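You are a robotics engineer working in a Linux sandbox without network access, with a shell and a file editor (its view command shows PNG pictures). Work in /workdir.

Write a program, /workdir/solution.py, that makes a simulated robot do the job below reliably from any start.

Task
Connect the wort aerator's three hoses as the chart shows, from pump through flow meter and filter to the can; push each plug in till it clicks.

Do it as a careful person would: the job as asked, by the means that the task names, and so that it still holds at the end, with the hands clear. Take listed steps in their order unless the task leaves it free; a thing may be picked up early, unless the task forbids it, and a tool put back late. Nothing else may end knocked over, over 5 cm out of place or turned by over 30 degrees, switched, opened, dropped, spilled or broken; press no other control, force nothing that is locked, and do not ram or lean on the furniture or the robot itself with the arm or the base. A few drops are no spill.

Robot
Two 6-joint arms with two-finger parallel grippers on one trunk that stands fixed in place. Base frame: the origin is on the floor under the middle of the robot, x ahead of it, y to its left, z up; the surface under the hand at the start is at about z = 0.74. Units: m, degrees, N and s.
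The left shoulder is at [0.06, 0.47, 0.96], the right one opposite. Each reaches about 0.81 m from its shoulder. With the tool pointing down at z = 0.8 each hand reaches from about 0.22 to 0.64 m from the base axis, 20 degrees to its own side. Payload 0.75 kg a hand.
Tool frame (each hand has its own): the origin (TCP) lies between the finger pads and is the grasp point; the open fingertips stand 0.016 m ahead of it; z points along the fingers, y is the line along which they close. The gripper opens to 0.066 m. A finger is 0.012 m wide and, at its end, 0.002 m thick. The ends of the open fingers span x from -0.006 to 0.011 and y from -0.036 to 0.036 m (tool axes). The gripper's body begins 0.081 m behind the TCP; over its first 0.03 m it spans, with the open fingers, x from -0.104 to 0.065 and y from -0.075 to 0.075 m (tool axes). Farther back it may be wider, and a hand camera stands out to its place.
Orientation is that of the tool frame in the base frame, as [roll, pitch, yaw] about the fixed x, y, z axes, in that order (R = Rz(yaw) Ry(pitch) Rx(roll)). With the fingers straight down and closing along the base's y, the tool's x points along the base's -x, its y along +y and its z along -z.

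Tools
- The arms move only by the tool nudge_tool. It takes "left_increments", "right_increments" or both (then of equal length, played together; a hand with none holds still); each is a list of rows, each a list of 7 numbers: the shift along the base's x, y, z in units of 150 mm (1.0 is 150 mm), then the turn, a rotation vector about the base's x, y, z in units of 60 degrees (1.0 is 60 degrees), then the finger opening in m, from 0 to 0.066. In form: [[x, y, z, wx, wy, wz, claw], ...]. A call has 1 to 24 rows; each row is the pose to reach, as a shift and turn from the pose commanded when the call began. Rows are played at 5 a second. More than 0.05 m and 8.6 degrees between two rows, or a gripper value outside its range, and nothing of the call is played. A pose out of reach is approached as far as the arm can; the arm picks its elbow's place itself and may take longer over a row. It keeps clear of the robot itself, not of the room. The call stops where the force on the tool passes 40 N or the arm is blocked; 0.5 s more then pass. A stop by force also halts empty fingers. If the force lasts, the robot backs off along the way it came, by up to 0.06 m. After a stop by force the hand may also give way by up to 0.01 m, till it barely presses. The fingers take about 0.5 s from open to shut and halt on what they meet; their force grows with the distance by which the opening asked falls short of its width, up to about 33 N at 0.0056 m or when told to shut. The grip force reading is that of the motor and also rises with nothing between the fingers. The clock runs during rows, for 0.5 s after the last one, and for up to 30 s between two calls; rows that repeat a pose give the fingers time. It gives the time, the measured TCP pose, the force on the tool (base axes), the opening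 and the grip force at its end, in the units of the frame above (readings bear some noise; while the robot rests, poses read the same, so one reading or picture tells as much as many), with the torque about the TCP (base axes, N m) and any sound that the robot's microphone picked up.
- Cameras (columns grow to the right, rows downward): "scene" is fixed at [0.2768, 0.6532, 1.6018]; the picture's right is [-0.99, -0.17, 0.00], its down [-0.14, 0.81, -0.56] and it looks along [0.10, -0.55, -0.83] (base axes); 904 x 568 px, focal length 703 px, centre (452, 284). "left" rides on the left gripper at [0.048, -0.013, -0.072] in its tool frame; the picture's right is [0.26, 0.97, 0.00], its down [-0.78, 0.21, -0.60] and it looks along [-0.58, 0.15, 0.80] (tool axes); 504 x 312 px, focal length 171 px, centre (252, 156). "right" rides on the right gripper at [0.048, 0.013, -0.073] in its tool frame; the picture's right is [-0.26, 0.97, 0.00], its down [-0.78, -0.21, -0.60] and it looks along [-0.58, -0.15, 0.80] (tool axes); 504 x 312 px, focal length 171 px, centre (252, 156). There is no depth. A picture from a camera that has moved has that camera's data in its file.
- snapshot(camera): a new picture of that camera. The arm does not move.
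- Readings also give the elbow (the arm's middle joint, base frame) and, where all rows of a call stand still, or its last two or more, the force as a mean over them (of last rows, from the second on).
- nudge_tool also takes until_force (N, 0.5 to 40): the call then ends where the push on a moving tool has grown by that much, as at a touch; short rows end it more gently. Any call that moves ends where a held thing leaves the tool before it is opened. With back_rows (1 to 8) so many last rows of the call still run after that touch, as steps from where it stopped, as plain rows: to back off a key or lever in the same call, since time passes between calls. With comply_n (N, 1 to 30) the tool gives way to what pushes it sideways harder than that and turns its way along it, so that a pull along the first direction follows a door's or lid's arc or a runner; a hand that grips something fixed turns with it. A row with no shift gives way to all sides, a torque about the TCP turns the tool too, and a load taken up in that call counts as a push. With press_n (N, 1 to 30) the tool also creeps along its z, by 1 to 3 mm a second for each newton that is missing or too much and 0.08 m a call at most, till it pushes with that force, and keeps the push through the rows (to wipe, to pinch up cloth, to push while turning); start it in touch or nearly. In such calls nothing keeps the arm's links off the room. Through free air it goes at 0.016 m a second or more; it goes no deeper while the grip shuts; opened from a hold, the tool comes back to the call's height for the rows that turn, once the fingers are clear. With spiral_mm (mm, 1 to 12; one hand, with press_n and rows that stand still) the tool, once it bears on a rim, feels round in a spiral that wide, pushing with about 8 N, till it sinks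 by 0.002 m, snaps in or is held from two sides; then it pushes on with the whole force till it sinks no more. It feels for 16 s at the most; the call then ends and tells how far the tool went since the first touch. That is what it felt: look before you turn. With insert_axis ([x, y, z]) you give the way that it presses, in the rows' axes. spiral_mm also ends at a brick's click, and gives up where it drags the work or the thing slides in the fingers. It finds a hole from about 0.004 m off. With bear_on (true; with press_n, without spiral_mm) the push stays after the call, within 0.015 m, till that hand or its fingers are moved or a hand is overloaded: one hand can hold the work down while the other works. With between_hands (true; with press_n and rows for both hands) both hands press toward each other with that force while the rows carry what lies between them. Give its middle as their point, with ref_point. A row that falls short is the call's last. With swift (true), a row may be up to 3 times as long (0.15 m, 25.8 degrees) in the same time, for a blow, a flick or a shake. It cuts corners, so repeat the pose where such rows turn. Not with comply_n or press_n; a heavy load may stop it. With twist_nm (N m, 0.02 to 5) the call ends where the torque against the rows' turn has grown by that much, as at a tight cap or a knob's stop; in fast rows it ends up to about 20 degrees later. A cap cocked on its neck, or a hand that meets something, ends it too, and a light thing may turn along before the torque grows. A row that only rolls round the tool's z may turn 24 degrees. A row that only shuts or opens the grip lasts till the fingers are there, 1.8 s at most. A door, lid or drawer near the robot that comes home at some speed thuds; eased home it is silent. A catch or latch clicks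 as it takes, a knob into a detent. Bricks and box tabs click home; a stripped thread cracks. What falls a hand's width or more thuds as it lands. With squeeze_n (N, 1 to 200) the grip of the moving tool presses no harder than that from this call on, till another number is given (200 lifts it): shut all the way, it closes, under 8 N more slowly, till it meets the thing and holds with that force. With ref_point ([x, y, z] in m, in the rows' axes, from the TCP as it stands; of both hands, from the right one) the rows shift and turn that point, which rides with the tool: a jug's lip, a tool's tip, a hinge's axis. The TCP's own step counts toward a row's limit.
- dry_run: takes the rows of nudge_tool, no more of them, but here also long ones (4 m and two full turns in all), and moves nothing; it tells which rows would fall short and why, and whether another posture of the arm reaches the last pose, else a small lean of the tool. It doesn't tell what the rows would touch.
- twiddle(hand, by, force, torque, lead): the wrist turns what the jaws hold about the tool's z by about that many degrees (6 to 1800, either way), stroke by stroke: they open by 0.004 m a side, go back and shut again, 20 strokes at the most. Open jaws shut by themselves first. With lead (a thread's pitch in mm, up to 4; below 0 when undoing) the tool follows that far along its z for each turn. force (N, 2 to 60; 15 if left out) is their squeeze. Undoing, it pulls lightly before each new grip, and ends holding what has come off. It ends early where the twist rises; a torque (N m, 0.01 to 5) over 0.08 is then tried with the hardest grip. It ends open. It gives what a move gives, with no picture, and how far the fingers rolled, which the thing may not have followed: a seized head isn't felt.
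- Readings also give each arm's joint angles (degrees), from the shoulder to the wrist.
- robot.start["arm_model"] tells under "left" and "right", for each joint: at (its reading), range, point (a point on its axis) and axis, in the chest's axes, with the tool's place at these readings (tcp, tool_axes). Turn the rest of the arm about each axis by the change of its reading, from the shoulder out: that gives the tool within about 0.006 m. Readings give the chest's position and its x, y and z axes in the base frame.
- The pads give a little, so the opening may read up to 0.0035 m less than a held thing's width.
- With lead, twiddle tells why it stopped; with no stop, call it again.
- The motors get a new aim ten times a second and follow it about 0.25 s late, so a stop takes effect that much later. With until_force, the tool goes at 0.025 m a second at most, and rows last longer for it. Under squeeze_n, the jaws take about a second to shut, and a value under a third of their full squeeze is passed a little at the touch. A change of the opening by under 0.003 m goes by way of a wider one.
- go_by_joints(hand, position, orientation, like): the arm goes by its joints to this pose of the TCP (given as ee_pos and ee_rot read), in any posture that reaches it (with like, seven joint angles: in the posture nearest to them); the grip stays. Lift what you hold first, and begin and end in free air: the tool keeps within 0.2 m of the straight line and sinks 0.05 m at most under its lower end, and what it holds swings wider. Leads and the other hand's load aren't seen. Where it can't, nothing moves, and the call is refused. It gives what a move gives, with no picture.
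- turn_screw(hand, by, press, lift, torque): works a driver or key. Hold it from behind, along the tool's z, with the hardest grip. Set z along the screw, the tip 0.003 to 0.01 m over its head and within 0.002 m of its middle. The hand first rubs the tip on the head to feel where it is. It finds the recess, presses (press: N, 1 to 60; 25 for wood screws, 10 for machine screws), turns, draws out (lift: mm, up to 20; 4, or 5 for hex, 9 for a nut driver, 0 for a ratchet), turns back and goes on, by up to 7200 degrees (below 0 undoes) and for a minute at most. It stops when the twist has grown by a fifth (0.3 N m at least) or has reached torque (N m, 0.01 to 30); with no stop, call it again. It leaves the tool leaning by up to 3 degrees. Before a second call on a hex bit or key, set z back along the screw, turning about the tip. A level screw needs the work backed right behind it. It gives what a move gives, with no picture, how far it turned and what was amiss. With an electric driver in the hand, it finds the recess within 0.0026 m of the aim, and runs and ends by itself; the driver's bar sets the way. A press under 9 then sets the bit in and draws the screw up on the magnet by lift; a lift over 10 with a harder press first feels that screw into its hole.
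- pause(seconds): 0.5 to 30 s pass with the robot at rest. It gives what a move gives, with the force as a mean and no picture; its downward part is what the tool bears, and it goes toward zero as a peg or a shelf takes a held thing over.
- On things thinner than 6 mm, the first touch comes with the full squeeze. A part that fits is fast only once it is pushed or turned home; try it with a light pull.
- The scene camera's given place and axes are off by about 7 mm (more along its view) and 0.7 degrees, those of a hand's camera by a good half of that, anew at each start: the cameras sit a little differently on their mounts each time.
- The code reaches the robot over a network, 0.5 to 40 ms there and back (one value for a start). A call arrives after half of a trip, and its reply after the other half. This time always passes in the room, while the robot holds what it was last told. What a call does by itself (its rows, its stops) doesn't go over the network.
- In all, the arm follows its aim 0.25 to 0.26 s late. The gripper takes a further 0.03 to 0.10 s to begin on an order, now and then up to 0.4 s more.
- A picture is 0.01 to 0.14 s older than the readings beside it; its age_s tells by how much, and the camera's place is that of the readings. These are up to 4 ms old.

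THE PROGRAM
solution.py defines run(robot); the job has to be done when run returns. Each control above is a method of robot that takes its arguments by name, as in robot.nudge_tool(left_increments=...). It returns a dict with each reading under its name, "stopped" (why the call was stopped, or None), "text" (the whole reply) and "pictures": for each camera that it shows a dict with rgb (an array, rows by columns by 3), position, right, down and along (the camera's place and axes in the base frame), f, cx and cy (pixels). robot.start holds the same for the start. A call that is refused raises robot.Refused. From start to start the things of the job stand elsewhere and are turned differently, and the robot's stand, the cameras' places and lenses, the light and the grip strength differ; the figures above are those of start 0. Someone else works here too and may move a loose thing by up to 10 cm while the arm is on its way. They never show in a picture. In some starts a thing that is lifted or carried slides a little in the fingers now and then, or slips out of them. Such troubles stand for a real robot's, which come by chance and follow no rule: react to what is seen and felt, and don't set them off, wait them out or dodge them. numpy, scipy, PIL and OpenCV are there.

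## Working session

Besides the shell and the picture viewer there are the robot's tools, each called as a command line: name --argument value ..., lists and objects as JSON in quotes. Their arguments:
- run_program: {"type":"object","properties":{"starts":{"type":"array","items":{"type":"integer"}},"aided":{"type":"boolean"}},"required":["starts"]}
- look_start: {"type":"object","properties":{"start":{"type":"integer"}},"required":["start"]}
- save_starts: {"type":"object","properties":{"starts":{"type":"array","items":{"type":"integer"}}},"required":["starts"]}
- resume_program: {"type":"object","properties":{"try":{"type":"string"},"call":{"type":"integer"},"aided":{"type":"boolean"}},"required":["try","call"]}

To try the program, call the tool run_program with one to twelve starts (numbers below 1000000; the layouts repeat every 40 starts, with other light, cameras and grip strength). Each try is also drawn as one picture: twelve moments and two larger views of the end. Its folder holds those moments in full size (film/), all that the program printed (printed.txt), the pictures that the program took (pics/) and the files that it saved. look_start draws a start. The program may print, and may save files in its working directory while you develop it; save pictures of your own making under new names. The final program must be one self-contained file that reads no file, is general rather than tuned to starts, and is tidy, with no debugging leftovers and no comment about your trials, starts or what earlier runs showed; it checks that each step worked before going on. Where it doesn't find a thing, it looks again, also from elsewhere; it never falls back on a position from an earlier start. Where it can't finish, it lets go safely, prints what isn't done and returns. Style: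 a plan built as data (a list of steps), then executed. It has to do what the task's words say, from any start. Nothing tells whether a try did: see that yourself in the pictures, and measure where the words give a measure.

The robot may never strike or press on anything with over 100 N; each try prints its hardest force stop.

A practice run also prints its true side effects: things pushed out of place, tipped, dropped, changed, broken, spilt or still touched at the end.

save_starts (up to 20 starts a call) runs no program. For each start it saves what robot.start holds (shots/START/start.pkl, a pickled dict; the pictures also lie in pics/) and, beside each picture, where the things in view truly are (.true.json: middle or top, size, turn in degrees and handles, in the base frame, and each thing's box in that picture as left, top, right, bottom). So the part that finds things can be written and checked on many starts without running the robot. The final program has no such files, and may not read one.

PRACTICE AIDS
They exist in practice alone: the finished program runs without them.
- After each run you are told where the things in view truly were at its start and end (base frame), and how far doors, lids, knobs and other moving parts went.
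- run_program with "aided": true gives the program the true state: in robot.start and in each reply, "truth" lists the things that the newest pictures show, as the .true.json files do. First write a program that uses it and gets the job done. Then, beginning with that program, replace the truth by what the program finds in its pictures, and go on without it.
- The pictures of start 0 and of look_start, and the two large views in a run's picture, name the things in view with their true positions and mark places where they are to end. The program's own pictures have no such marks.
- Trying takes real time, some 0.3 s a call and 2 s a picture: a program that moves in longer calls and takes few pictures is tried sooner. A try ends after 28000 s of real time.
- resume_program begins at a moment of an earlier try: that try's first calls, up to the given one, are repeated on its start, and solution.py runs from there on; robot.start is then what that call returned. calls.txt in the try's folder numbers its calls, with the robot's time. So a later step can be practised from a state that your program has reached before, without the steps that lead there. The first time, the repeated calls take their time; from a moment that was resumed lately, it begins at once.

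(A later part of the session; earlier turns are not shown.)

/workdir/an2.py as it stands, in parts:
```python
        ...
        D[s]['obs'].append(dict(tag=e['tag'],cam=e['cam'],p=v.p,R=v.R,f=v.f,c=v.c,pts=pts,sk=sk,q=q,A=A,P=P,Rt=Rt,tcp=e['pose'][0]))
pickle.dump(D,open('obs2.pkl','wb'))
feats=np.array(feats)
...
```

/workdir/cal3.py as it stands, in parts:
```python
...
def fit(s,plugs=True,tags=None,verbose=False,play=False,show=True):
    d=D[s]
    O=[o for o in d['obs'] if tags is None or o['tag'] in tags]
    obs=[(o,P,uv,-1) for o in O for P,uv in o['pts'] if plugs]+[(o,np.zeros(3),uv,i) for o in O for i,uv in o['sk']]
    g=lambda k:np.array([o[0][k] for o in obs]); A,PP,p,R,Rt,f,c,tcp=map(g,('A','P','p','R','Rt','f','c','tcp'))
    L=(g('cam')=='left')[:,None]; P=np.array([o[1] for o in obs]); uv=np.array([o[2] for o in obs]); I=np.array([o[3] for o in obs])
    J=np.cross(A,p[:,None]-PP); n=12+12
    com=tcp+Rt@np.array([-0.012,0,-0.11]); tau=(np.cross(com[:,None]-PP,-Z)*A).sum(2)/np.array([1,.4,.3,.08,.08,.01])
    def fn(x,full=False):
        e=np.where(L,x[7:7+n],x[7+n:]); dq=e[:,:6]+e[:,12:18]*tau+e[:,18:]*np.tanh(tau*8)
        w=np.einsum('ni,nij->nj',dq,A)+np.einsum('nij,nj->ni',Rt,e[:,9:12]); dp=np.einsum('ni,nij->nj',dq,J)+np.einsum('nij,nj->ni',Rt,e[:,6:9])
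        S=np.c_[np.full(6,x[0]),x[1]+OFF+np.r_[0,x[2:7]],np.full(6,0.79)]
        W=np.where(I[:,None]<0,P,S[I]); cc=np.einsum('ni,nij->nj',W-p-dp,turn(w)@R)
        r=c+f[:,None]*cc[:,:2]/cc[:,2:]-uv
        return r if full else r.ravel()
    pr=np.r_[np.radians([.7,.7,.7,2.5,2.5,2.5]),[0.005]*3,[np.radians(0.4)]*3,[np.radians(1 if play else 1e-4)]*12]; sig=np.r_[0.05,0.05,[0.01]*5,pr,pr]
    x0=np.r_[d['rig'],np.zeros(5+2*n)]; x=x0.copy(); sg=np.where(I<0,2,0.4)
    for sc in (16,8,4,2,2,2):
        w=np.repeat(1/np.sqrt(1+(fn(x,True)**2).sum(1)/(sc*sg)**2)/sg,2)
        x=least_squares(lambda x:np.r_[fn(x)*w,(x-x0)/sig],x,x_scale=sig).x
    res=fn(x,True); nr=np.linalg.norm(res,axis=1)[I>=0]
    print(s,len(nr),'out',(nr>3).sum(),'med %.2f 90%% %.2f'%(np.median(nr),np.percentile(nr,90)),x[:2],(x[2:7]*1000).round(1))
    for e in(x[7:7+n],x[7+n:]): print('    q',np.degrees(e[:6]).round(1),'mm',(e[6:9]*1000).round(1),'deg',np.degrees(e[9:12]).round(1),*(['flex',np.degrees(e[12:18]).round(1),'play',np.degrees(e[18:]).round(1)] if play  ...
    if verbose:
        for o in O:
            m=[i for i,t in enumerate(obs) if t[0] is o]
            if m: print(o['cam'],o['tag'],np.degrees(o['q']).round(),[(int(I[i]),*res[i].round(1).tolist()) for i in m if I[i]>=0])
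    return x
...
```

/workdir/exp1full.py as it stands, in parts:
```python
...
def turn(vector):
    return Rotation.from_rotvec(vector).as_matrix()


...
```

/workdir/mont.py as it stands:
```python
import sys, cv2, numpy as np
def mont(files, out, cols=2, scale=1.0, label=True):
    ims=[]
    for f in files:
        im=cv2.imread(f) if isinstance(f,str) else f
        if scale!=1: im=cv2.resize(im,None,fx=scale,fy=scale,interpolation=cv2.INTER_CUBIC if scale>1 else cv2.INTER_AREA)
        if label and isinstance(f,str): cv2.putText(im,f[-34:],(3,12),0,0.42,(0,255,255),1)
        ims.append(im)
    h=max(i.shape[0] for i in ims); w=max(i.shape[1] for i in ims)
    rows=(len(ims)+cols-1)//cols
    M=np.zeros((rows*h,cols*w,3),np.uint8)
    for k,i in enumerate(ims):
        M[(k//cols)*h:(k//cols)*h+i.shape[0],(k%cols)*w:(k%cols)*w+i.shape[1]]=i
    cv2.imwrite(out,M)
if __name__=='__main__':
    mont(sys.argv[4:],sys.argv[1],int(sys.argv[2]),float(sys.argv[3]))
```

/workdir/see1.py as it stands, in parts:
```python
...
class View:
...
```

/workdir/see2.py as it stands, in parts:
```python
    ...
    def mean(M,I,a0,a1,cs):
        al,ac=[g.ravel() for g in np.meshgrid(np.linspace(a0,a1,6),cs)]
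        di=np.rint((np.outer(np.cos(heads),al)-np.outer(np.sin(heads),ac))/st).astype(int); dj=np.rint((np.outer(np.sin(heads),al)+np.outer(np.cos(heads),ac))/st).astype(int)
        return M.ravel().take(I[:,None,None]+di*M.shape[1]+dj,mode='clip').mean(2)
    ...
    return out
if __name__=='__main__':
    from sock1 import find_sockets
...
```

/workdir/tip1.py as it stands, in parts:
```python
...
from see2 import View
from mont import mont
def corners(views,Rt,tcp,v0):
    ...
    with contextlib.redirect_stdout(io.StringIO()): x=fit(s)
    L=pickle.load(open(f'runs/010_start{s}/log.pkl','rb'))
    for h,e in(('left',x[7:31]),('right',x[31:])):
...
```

View /workdir/view/a.png

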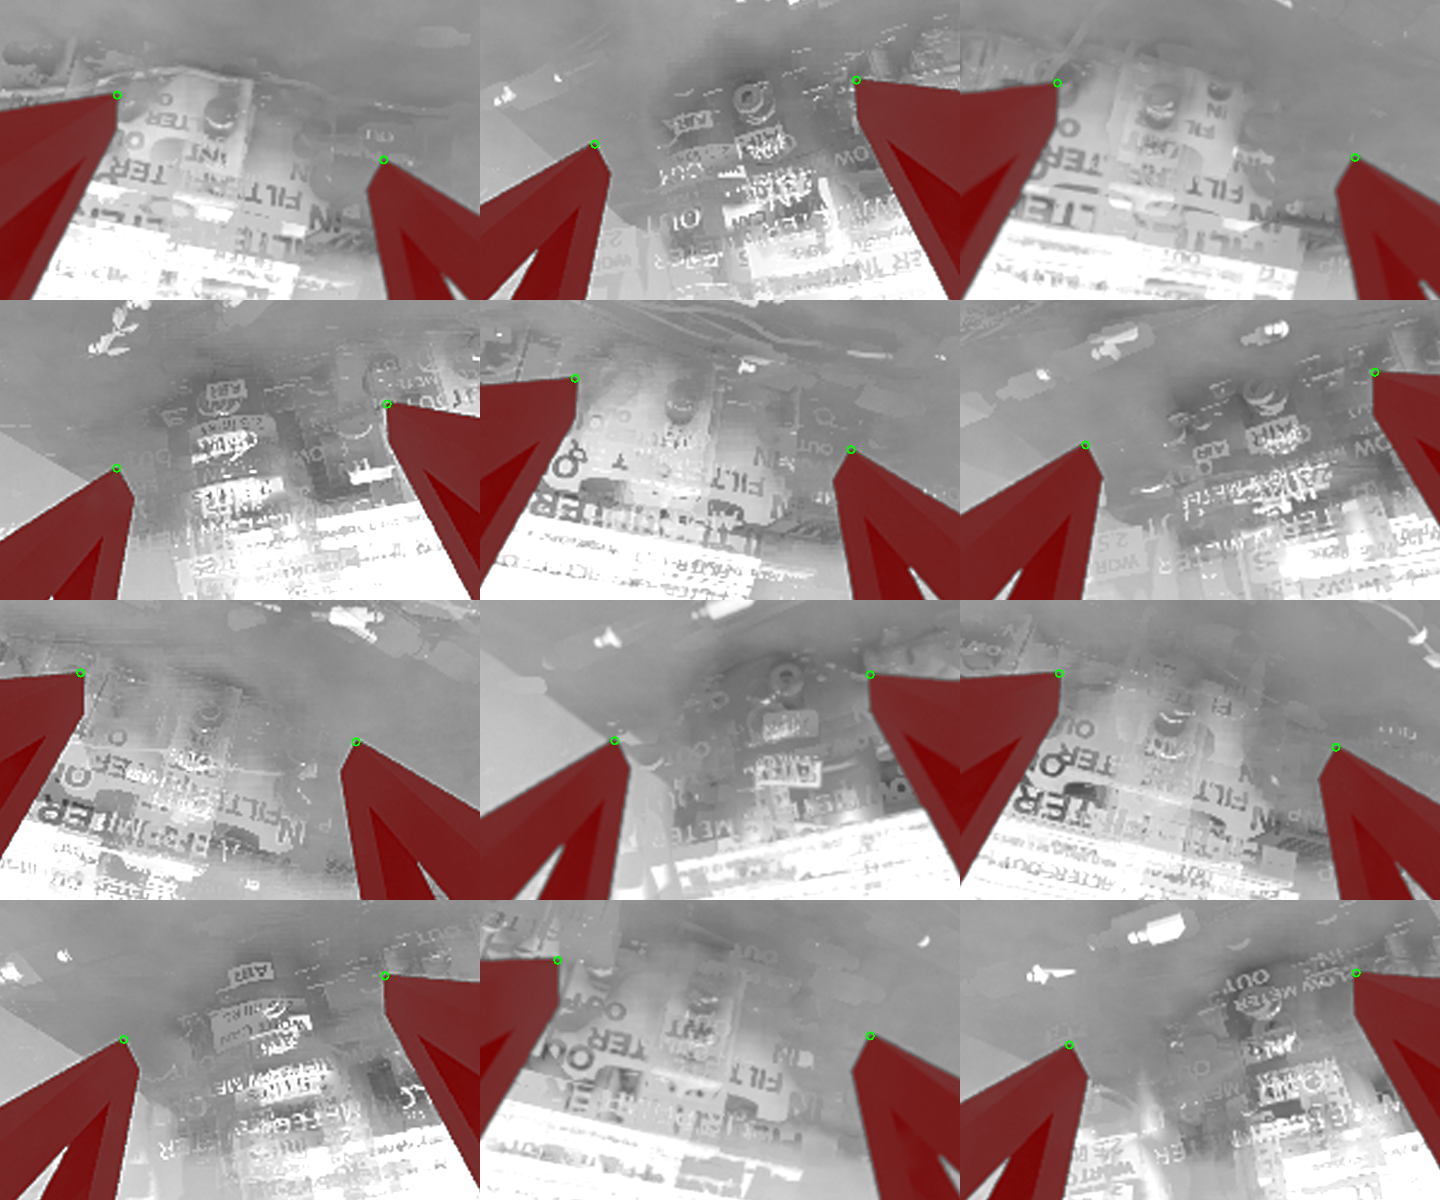

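```bash
cd /workdir && cat > cal4.py <<'EOF'
from exp1full import *
from see2 import View
import os
D=pickle.load(open('obs2.pkl','rb'))
OFF=np.array([0,-.1450,-.2150,-.330,-.400,-.560])
exec(open('tip1.py').read().split('ims=[]')[0].split('from mont import mont')[1])
for s in D:
    L=pickle.load(open(f'runs/010_start{s}/log.pkl','rb')); D[s]['tips']=[]
    for h in('left','right'):
        E=[t for t in L if t.get('cam')==h and t['tag'] in('over1','over2','far','mid')]; V=[View(t['pic']) for t in E]
        for v in V: v.l0=np.median(np.log(v.rgb.mean(2)+6)-v.l)
        tcp,Rt=E[0]['pose']; v0=V[0]
        D[s]['tips'].append((np.array(corners(V,Rt,tcp,v0)[0]),Rt.T@(v0.p-tcp),Rt.T@v0.R,v0.f,v0.c))
def fit(s,plugs=True,tags=('over1','over2','far','mid','view','hover'),base=0,link=0,tipw=1,tilt=0,fs=0):
    d=D[s]
    O=[o for o in d['obs'] if tags is None or o['tag'] in tags]
    obs=[(o,P,uv,-1) for o in O for P,uv in o['pts'] if plugs]+[(o,np.zeros(3),uv,i) for o in O for i,uv in o['sk']]
    g=lambda k:np.array([o[0][k] for o in obs]); A,PP,p,R,Rt,f,c,tcp=map(g,('A','P','p','R','Rt','f','c','tcp'))
    L=(g('cam')=='left')[:,None]; P=np.array([o[1] for o in obs]); uv=np.array([o[2] for o in obs]); I=np.array([o[3] for o in obs])
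    J=np.cross(A,p[:,None]-PP); n=12+9
    links=np.stack([PP[:,2]-PP[:,1],PP[:,3]-PP[:,2],tcp-PP[:,4]],1); links/=np.linalg.norm(links,axis=2,keepdims=True)
    def tips(x):
        r=[]
        for (cs,cam,C,f,c),e in zip(d['tips'],(x[7:7+n],x[7+n:])):
            v=(np.array([[0.0105,0.0335,0.016],[0.0105,-0.0335,0.016]])-cam-e[6:9])@turn(e[9:12])@C
            r+=list((c+f*(1+e[20])*v[:,:2]/v[:,2:]-cs).ravel())
        return np.array(r)
    def fn(x,full=False):
        e=np.where(L,x[7:7+n],x[7+n:]); dq=e[:,:6]; t=np.c_[e[:,18:20],np.zeros(len(e))]
        w=np.einsum('ni,nij->nj',dq,A)+np.einsum('nij,nj->ni',Rt,e[:,9:12])+t; dp=np.einsum('ni,nij->nj',dq,J)+np.einsum('nij,nj->ni',Rt,e[:,6:9])+e[:,12:15]+np.einsum('ni,nij->nj',e[:,15:18],links)+np.cross(t,p-PP[:,0])
        S=np.c_[np.full(6,x[0]),x[1]+OFF+np.r_[0,x[2:7]],np.full(6,0.79)]
        W=np.where(I[:,None]<0,P,S[I]); cc=np.einsum('ni,nij->nj',W-p-dp,turn(w)@R)
        r=c+(f*(1+e[:,20]))[:,None]*cc[:,:2]/cc[:,2:]-uv
        return r if full else r.ravel()
    pr=np.r_[np.radians([.7,.7,.7,2.5,2.5,2.5]),[0.005]*3,[np.radians(0.4)]*3,[base+1e-6]*3,[link+1e-6]*3,[np.radians(tilt)+1e-6]*2,fs+1e-6]; sig=np.r_[0.05,0.05,[0.01]*5,pr,pr]
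    x0=np.r_[d['rig'],np.zeros(5+2*n)]; x=x0.copy(); sg=np.where(I<0,1.5,0.25)
    for sc in (32,8,4,2,2):
        w=np.repeat(1/np.sqrt(1+(fn(x,True)**2).sum(1)/(sc*sg)**2)/sg,2)
        r=least_squares(lambda x:np.r_[fn(x)*w,tips(x)*tipw/0.7,(x-x0)/sig],x,x_scale=sig); x=r.x
    res=fn(x,True); nr=np.linalg.norm(res,axis=1)
    print(s,'cost %.0f'%r.cost,'med %.2f 90%% %.2f'%(np.median(nr[I>=0]),np.percentile(nr[I>=0],90)),'plugs %.2f'%np.median(np.r_[0,nr[I<0]]),x[:2],(x[2:7]*1000).round(1),'tips',tips(x).round(1))
    for e in(x[7:7+n],x[7+n:]): print('    q',np.degrees(e[:6]).round(1),'mm',(e[6:9]*1000).round(1),'deg',np.degrees(e[9:12]).round(1),'base',(e[12:15]*1000).round(1),'link',(e[15:18]*1000).round(1),np.degrees(e[18:20]).round(1),e[20].round(3))
    return x
if __name__=='__main__':
  for s in (1,3,4,10): fit(s); fit(s,base=0.006); fit(s,link=0.006); fit(s,base=0.006,link=0.006,tilt=.5,fs=.02); print()
EOF
python3 cal4.py
```

```text
1 cost 88 med 0.24 90% 0.58 plugs 1.94 [0.5142 0.3711] [-0.7 -0.9 -1.4 -1.5 -1.1] tips [ 0.9 -0.4 -0.5 -0.  -1.6  0.5  1.8 -0.2]
    q [ 0.3 -0.1  0.1  0.1  0.4  0. ] mm [ 0.1 -0.1  7.7] deg [-0.2 -0.4 -0.3] base [ 0. -0.  0.] link [ 0. -0.  0.] [ 0. -0.] 0.0
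    q [ 1.5 -0.1  0.2 -3.3 -2.3 -1.1] mm [ 9.3 -0.3 -0.9] deg [-0.5 -0.1 -0.1] base [-0.  0.  0.] link [-0.  0. -0.] [0. 0.] -0.0
1 cost 51 med 0.12 90% 0.23 plugs 1.84 [0.5135 0.3696] [0.1 0.3 0.4 0.5 0.6] tips [-0.1 -0.5 -0.1  0.2  0.3 -0.1 -0.2 -0.1]
    q [ 0.1  0.1  0.4  0.1  0.4 -0.4] mm [0.7 0.4 6.7] deg [ 0.  -0.4 -0.2] base [ 4.8 -1.   3.4] link [ 0. -0. -0.] [ 0. -0.] 0.0
    q [ 0.9 -0.1 -0.3 -3.3 -2.2 -1.8] mm [ 7.5 -0.1  2.2] deg [-0.2 -0.1 -0. ] base [-10.2   3.   -2.8] link [0. 0. 0.] [-0. -0.] -0.0
1 cost 71 med 0.18 90% 0.39 plugs 2.03 [0.5142 0.3712] [-0.9 -1.2 -1.8 -2.  -1.8] tips [ 0.3 -0.5 -0.2  0.1 -0.4  0.1  0.4  0.3]
    q [ 0.4 -0.   0.2  0.   0.3  0. ] mm [ 0.6 -0.   7.2] deg [-0.2 -0.5 -0.2] base [ 0. -0.  0.] link [ 2.  -0.3  0.8] [ 0. -0.] 0.0
    q [ 1.6  0.   0.1 -3.4 -1.8 -0.9] mm [ 8.2 -1.1  1.2] deg [-0.9 -0.1 -0.1] base [-0.  0. -0.] link [-1.6  2.7 -4.8] [0. 0.] -0.0
1 cost 49 med 0.11 90% 0.22 plugs 1.65 [0.5138 0.3704] [-0.2 -0.1 -0.2 -0.3 -0.5] tips [ 0.1 -0.4 -0.1  0.2  0.2 -0.1 -0.1 -0.1]
    q [ 0.1  0.   0.4  0.   0.4 -0.4] mm [0.7 0.4 6.9] deg [ 0.  -0.5 -0.2] base [ 1.7 -0.2 -3.1] link [ 0.6  0.2 -0. ] [ 0.  -0.8] 0.001
    q [ 1.  -0.4 -0.2 -3.3 -2.2 -1.7] mm [ 7.5 -0.1  2.5] deg [-0.2 -0.2 -0. ] base [-11.4   2.5  -4.5] link [0.4 0.4 1.4] [-0.2 -0.3] -0.004

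3 cost 81 med 0.18 90% 0.49 plugs 2.01 [0.5626 0.3209] [-0.5 -0.5 -0.8 -0.8 -1.1] tips [ 1.7 -0.5 -0.9 -0.   1.6  0.3 -1.9  0.5]
    q [-0.1  0.  -0.2  1.   1.2  1. ] mm [1.8 2.1 0.6] deg [-0.2  0.1 -0.3] base [ 0. -0.  0.] link [ 0. -0.  0.] [ 0. -0.] 0.0
    q [-0.7 -0.4  0.1  1.7  1.2  3.4] mm [-0.  -6.3  6.1] deg [ 0.3 -0.1  0.4] base [ 0. -0. -0.] link [0. 0. 0.] [0. 0.] 0.0
3 cost 50 med 0.13 90% 0.32 plugs 1.69 [0.5636 0.3195] [ 0.1  0.  -0.4 -0.6 -0.9] tips [ 0.3 -0.5 -0.5  0.4 -0.1  0.3 -0.  -0.3]
    q [-0.4  0.1  0.1  0.9  1.2  0.8] mm [ 3.   2.7 -0.7] deg [ 0.1 -0.1 -0.3] base [ 5.8 -0.5  1.8] link [ 0. -0.  0.] [ 0. -0.] 0.0
    q [-0.5 -0.7  0.2  1.7  1.4  3.5] mm [ 1.1 -6.7  3.5] deg [ 0.1 -0.2  0.3] base [ 5.  -2.5 -4.8] link [ 0. -0. -0.] [ 0. -0.] -0.0
3 cost 63 med 0.16 90% 0.36 plugs 2.01 [0.5643 0.3217] [-0.9 -1.  -1.5 -1.7 -2.8] tips [ 0.6 -0.7 -0.3  0.3  0.4  0.2  0.4 -0.3]
    q [ 0.1  0.  -0.1  0.8  0.9  1.3] mm [ 2.7  1.8 -0.5] deg [-0.3 -0.  -0.4] base [ 0. -0.  0.] link [ 2.5 -1.8  3.4] [ 0. -0.] 0.0
    q [-0.8 -0.5  0.2  1.6  1.4  3.5] mm [ 1.  -6.9  3.5] deg [ 0.1 -0.1  0.3] base [ 0. -0. -0.] link [1.3 1.5 2.3] [-0. -0.] 0.0
3 cost 47 med 0.13 90% 0.26 plugs 1.44 [0.5637 0.3198] [-0.3 -0.5 -1.  -1.2 -1.4] tips [ 0.1 -0.5 -0.2  0.5 -0.   0.3 -0.  -0.3]
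    q [-0.2  0.1  0.1  0.8  1.1  0.9] mm [ 3.2  2.4 -1.1] deg [ 0.  -0.1 -0.3] base [ 1.7 -0.8 -3. ] link [ 1.1 -0.1  1.8] [ 0.  -0.7] 0.001
    q [-0.4 -0.5  0.2  1.7  1.4  3.6] mm [ 0.9 -6.7  3.8] deg [ 0.1 -0.1  0.3] base [ 4.7 -3.5 -8.2] link [ 0.3  0.1 -0.3] [ 0.2 -0.5] -0.003

4 cost 82 med 0.19 90% 0.42 plugs 1.55 [0.5641 0.1696] [-0.3 -0.2 -0.7 -1.1 -1.8] tips [-3.2 -0.6  2.   0.9  0.8  0.1 -0.9 -0.7]
    q [ 0.7 -0.4  0.9 -2.6 -2.4 -1.2] mm [ 6.2  6.8 -6.5] deg [ 0.3 -0.4 -0.2] base [-0.  0.  0.] link [-0. -0. -0.] [ 0. -0.] -0.0
    q [ 0.1 -0.2 -0.  -0.8  0.8  1.7] mm [ 4.9 -3.7 -6.3] deg [ 0.6 -0.   0.4] base [ 0.  0. -0.] link [ 0. -0.  0.] [-0. -0.] 0.0
4 cost 46 med 0.11 90% 0.22 plugs 1.29 [0.5634 0.1702] [-0.3 -0.3 -0.4 -0.5 -0.6] tips [ 0.3 -0.1 -0.3  0.2 -0.3  0.5  0.1 -0.7]
    q [ 0.8  0.   0.7 -2.5 -2.8 -1.3] mm [ 3.5  6.  -2. ] deg [-0.1 -0.2 -0.2] base [-6.5  1.2  6. ] link [-0. -0.  0.] [ 0. -0.] 0.0
    q [ 0.3 -0.3  0.2 -0.6  0.9  1.8] mm [ 6.3 -3.7 -7.9] deg [ 0.5 -0.3  0.4] base [ 4.   0.2 -0.7] link [-0. -0. -0.] [-0. -0.] 0.0
4 cost 57 med 0.16 90% 0.34 plugs 1.37 [0.5629 0.169 ] [ 0.7  1.   0.7  0.3 -0.3] tips [-0.6 -0.1 -0.1  0.4  0.   0.4 -1.  -0.6]
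    q [ 0.5 -0.4  0.8 -2.6 -2.5 -1.2] mm [ 4.3  6.4 -2.6] deg [ 0.1 -0.4 -0.2] base [-0.  0.  0.] link [-2.4 -2.  -2.1] [ 0. -0.] -0.0
    q [ 0.1 -0.1  0.1 -0.7  0.7  1.8] mm [ 5.3 -3.3 -6.7] deg [ 0.6 -0.1  0.4] base [ 0.  0. -0.] link [ 1.2 -0.2  0. ] [-0. -0.] 0.0
4 cost 42 med 0.11 90% 0.19 plugs 1.08 [0.5629 0.1698] [-0.1 -0.1 -0.1  0.   0.6] tips [ 0.2 -0.2 -0.1  0.1 -0.   0.4 -0.6 -0.5]
    q [ 0.8  0.   0.8 -2.5 -2.8 -1.4] mm [ 3.5  6.1 -2.3] deg [-0.  -0.2 -0.2] base [-8.1  0.2  2.3] link [-0.6 -0.1  0.6] [ 0.  -0.6] 0.0
    q [ 0.4 -0.3  0.2 -0.6  1.   1.9] mm [ 5.8 -3.8 -7.1] deg [ 0.4 -0.3  0.4] base [ 4.3 -0.  -6.3] link [-1.4 -0.3 -2.7] [ 0.  -0.5] 0.001

10 cost 47 med 0.13 90% 0.31 plugs 1.71 [0.4642 0.2205] [ 0.2  0.1 -0.  -0.  -0.2] tips [-0.3 -0.2  0.6 -0.4  0.5  0.3  0.4 -0.3]
    q [-0.5  0.1 -0.1  2.1 -0.6 -2.5] mm [-2.9  3.4  7.2] deg [-0.4 -0.4  0.1] base [ 0. -0.  0.] link [ 0. -0. -0.] [ 0. -0.] 0.0
    q [-0.8 -0.  -0.2  2.3  0.5  2.5] mm [ 0.8 -2.7  3. ] deg [0.3 0.  0.3] base [-0. -0. -0.] link [-0.  0.  0.] [-0. -0.] -0.0
10 cost 39 med 0.10 90% 0.23 plugs 1.62 [0.464  0.2194] [ 0.3  0.1  0.  -0.  -0.1] tips [-0.1  0.2  0.1 -0.3 -0.1  0.3  0.1 -0.4]
    q [-0.7  0.3  0.2  2.2 -0.8 -2.8] mm [-3.1  3.5  7.6] deg [-0.3 -0.3  0.1] base [ 1.6 -1.   3. ] link [ 0.  0. -0.] [ 0. -0.] 0.0
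    q [-0.6 -0.1 -0.2  2.3  0.5  2.6] mm [ 0.8 -2.6  2.8] deg [0.2 0.  0.3] base [ 1.4 -2.5 -0.7] link [-0. -0. -0.] [-0. -0.] -0.0
10 cost 44 med 0.12 90% 0.25 plugs 1.69 [0.4641 0.2204] [0.2 0.2 0.1 0.1 0.2] tips [ 0.3  0.1  0.3 -0.2  0.4  0.3  0.3 -0.4]
    q [-0.5  0.2 -0.   2.1 -0.8 -2.5] mm [-3.   3.2  7.8] deg [-0.4 -0.4  0.1] base [ 0. -0.  0.] link [ 0.4 -0.8 -0.1] [ 0. -0.] 0.0
    q [-0.8 -0.  -0.3  2.3  0.5  2.5] mm [ 0.7 -2.6  3. ] deg [0.3 0.  0.3] base [ 0. -0. -0.] link [-0.7 -0.  -0.1] [-0. -0.] -0.0
10 cost 36 med 0.10 90% 0.19 plugs 1.46 [0.4637 0.2194] [-0.  -0.2 -0.4 -0.5 -0.2] tips [-0.1  0.2  0.1 -0.3  0.1  0.3  0.  -0.4]
    q [-0.7  0.1  0.2  2.2 -0.8 -2.8] mm [-3.1  3.6  7.7] deg [-0.3 -0.3  0.1] base [-1.3 -1.4 -0.3] link [0.3 0.4 0.7] [ 0.2 -0.5] -0.001
    q [-0.4 -0.3 -0.   2.3  0.4  2.7] mm [ 0.5 -2.5  3.7] deg [ 0.3 -0.1  0.3] base [ 1.1 -3.1 -4.7] link [-0.7 -0.5  0.4] [-0.1 -0.5] -0.008
```

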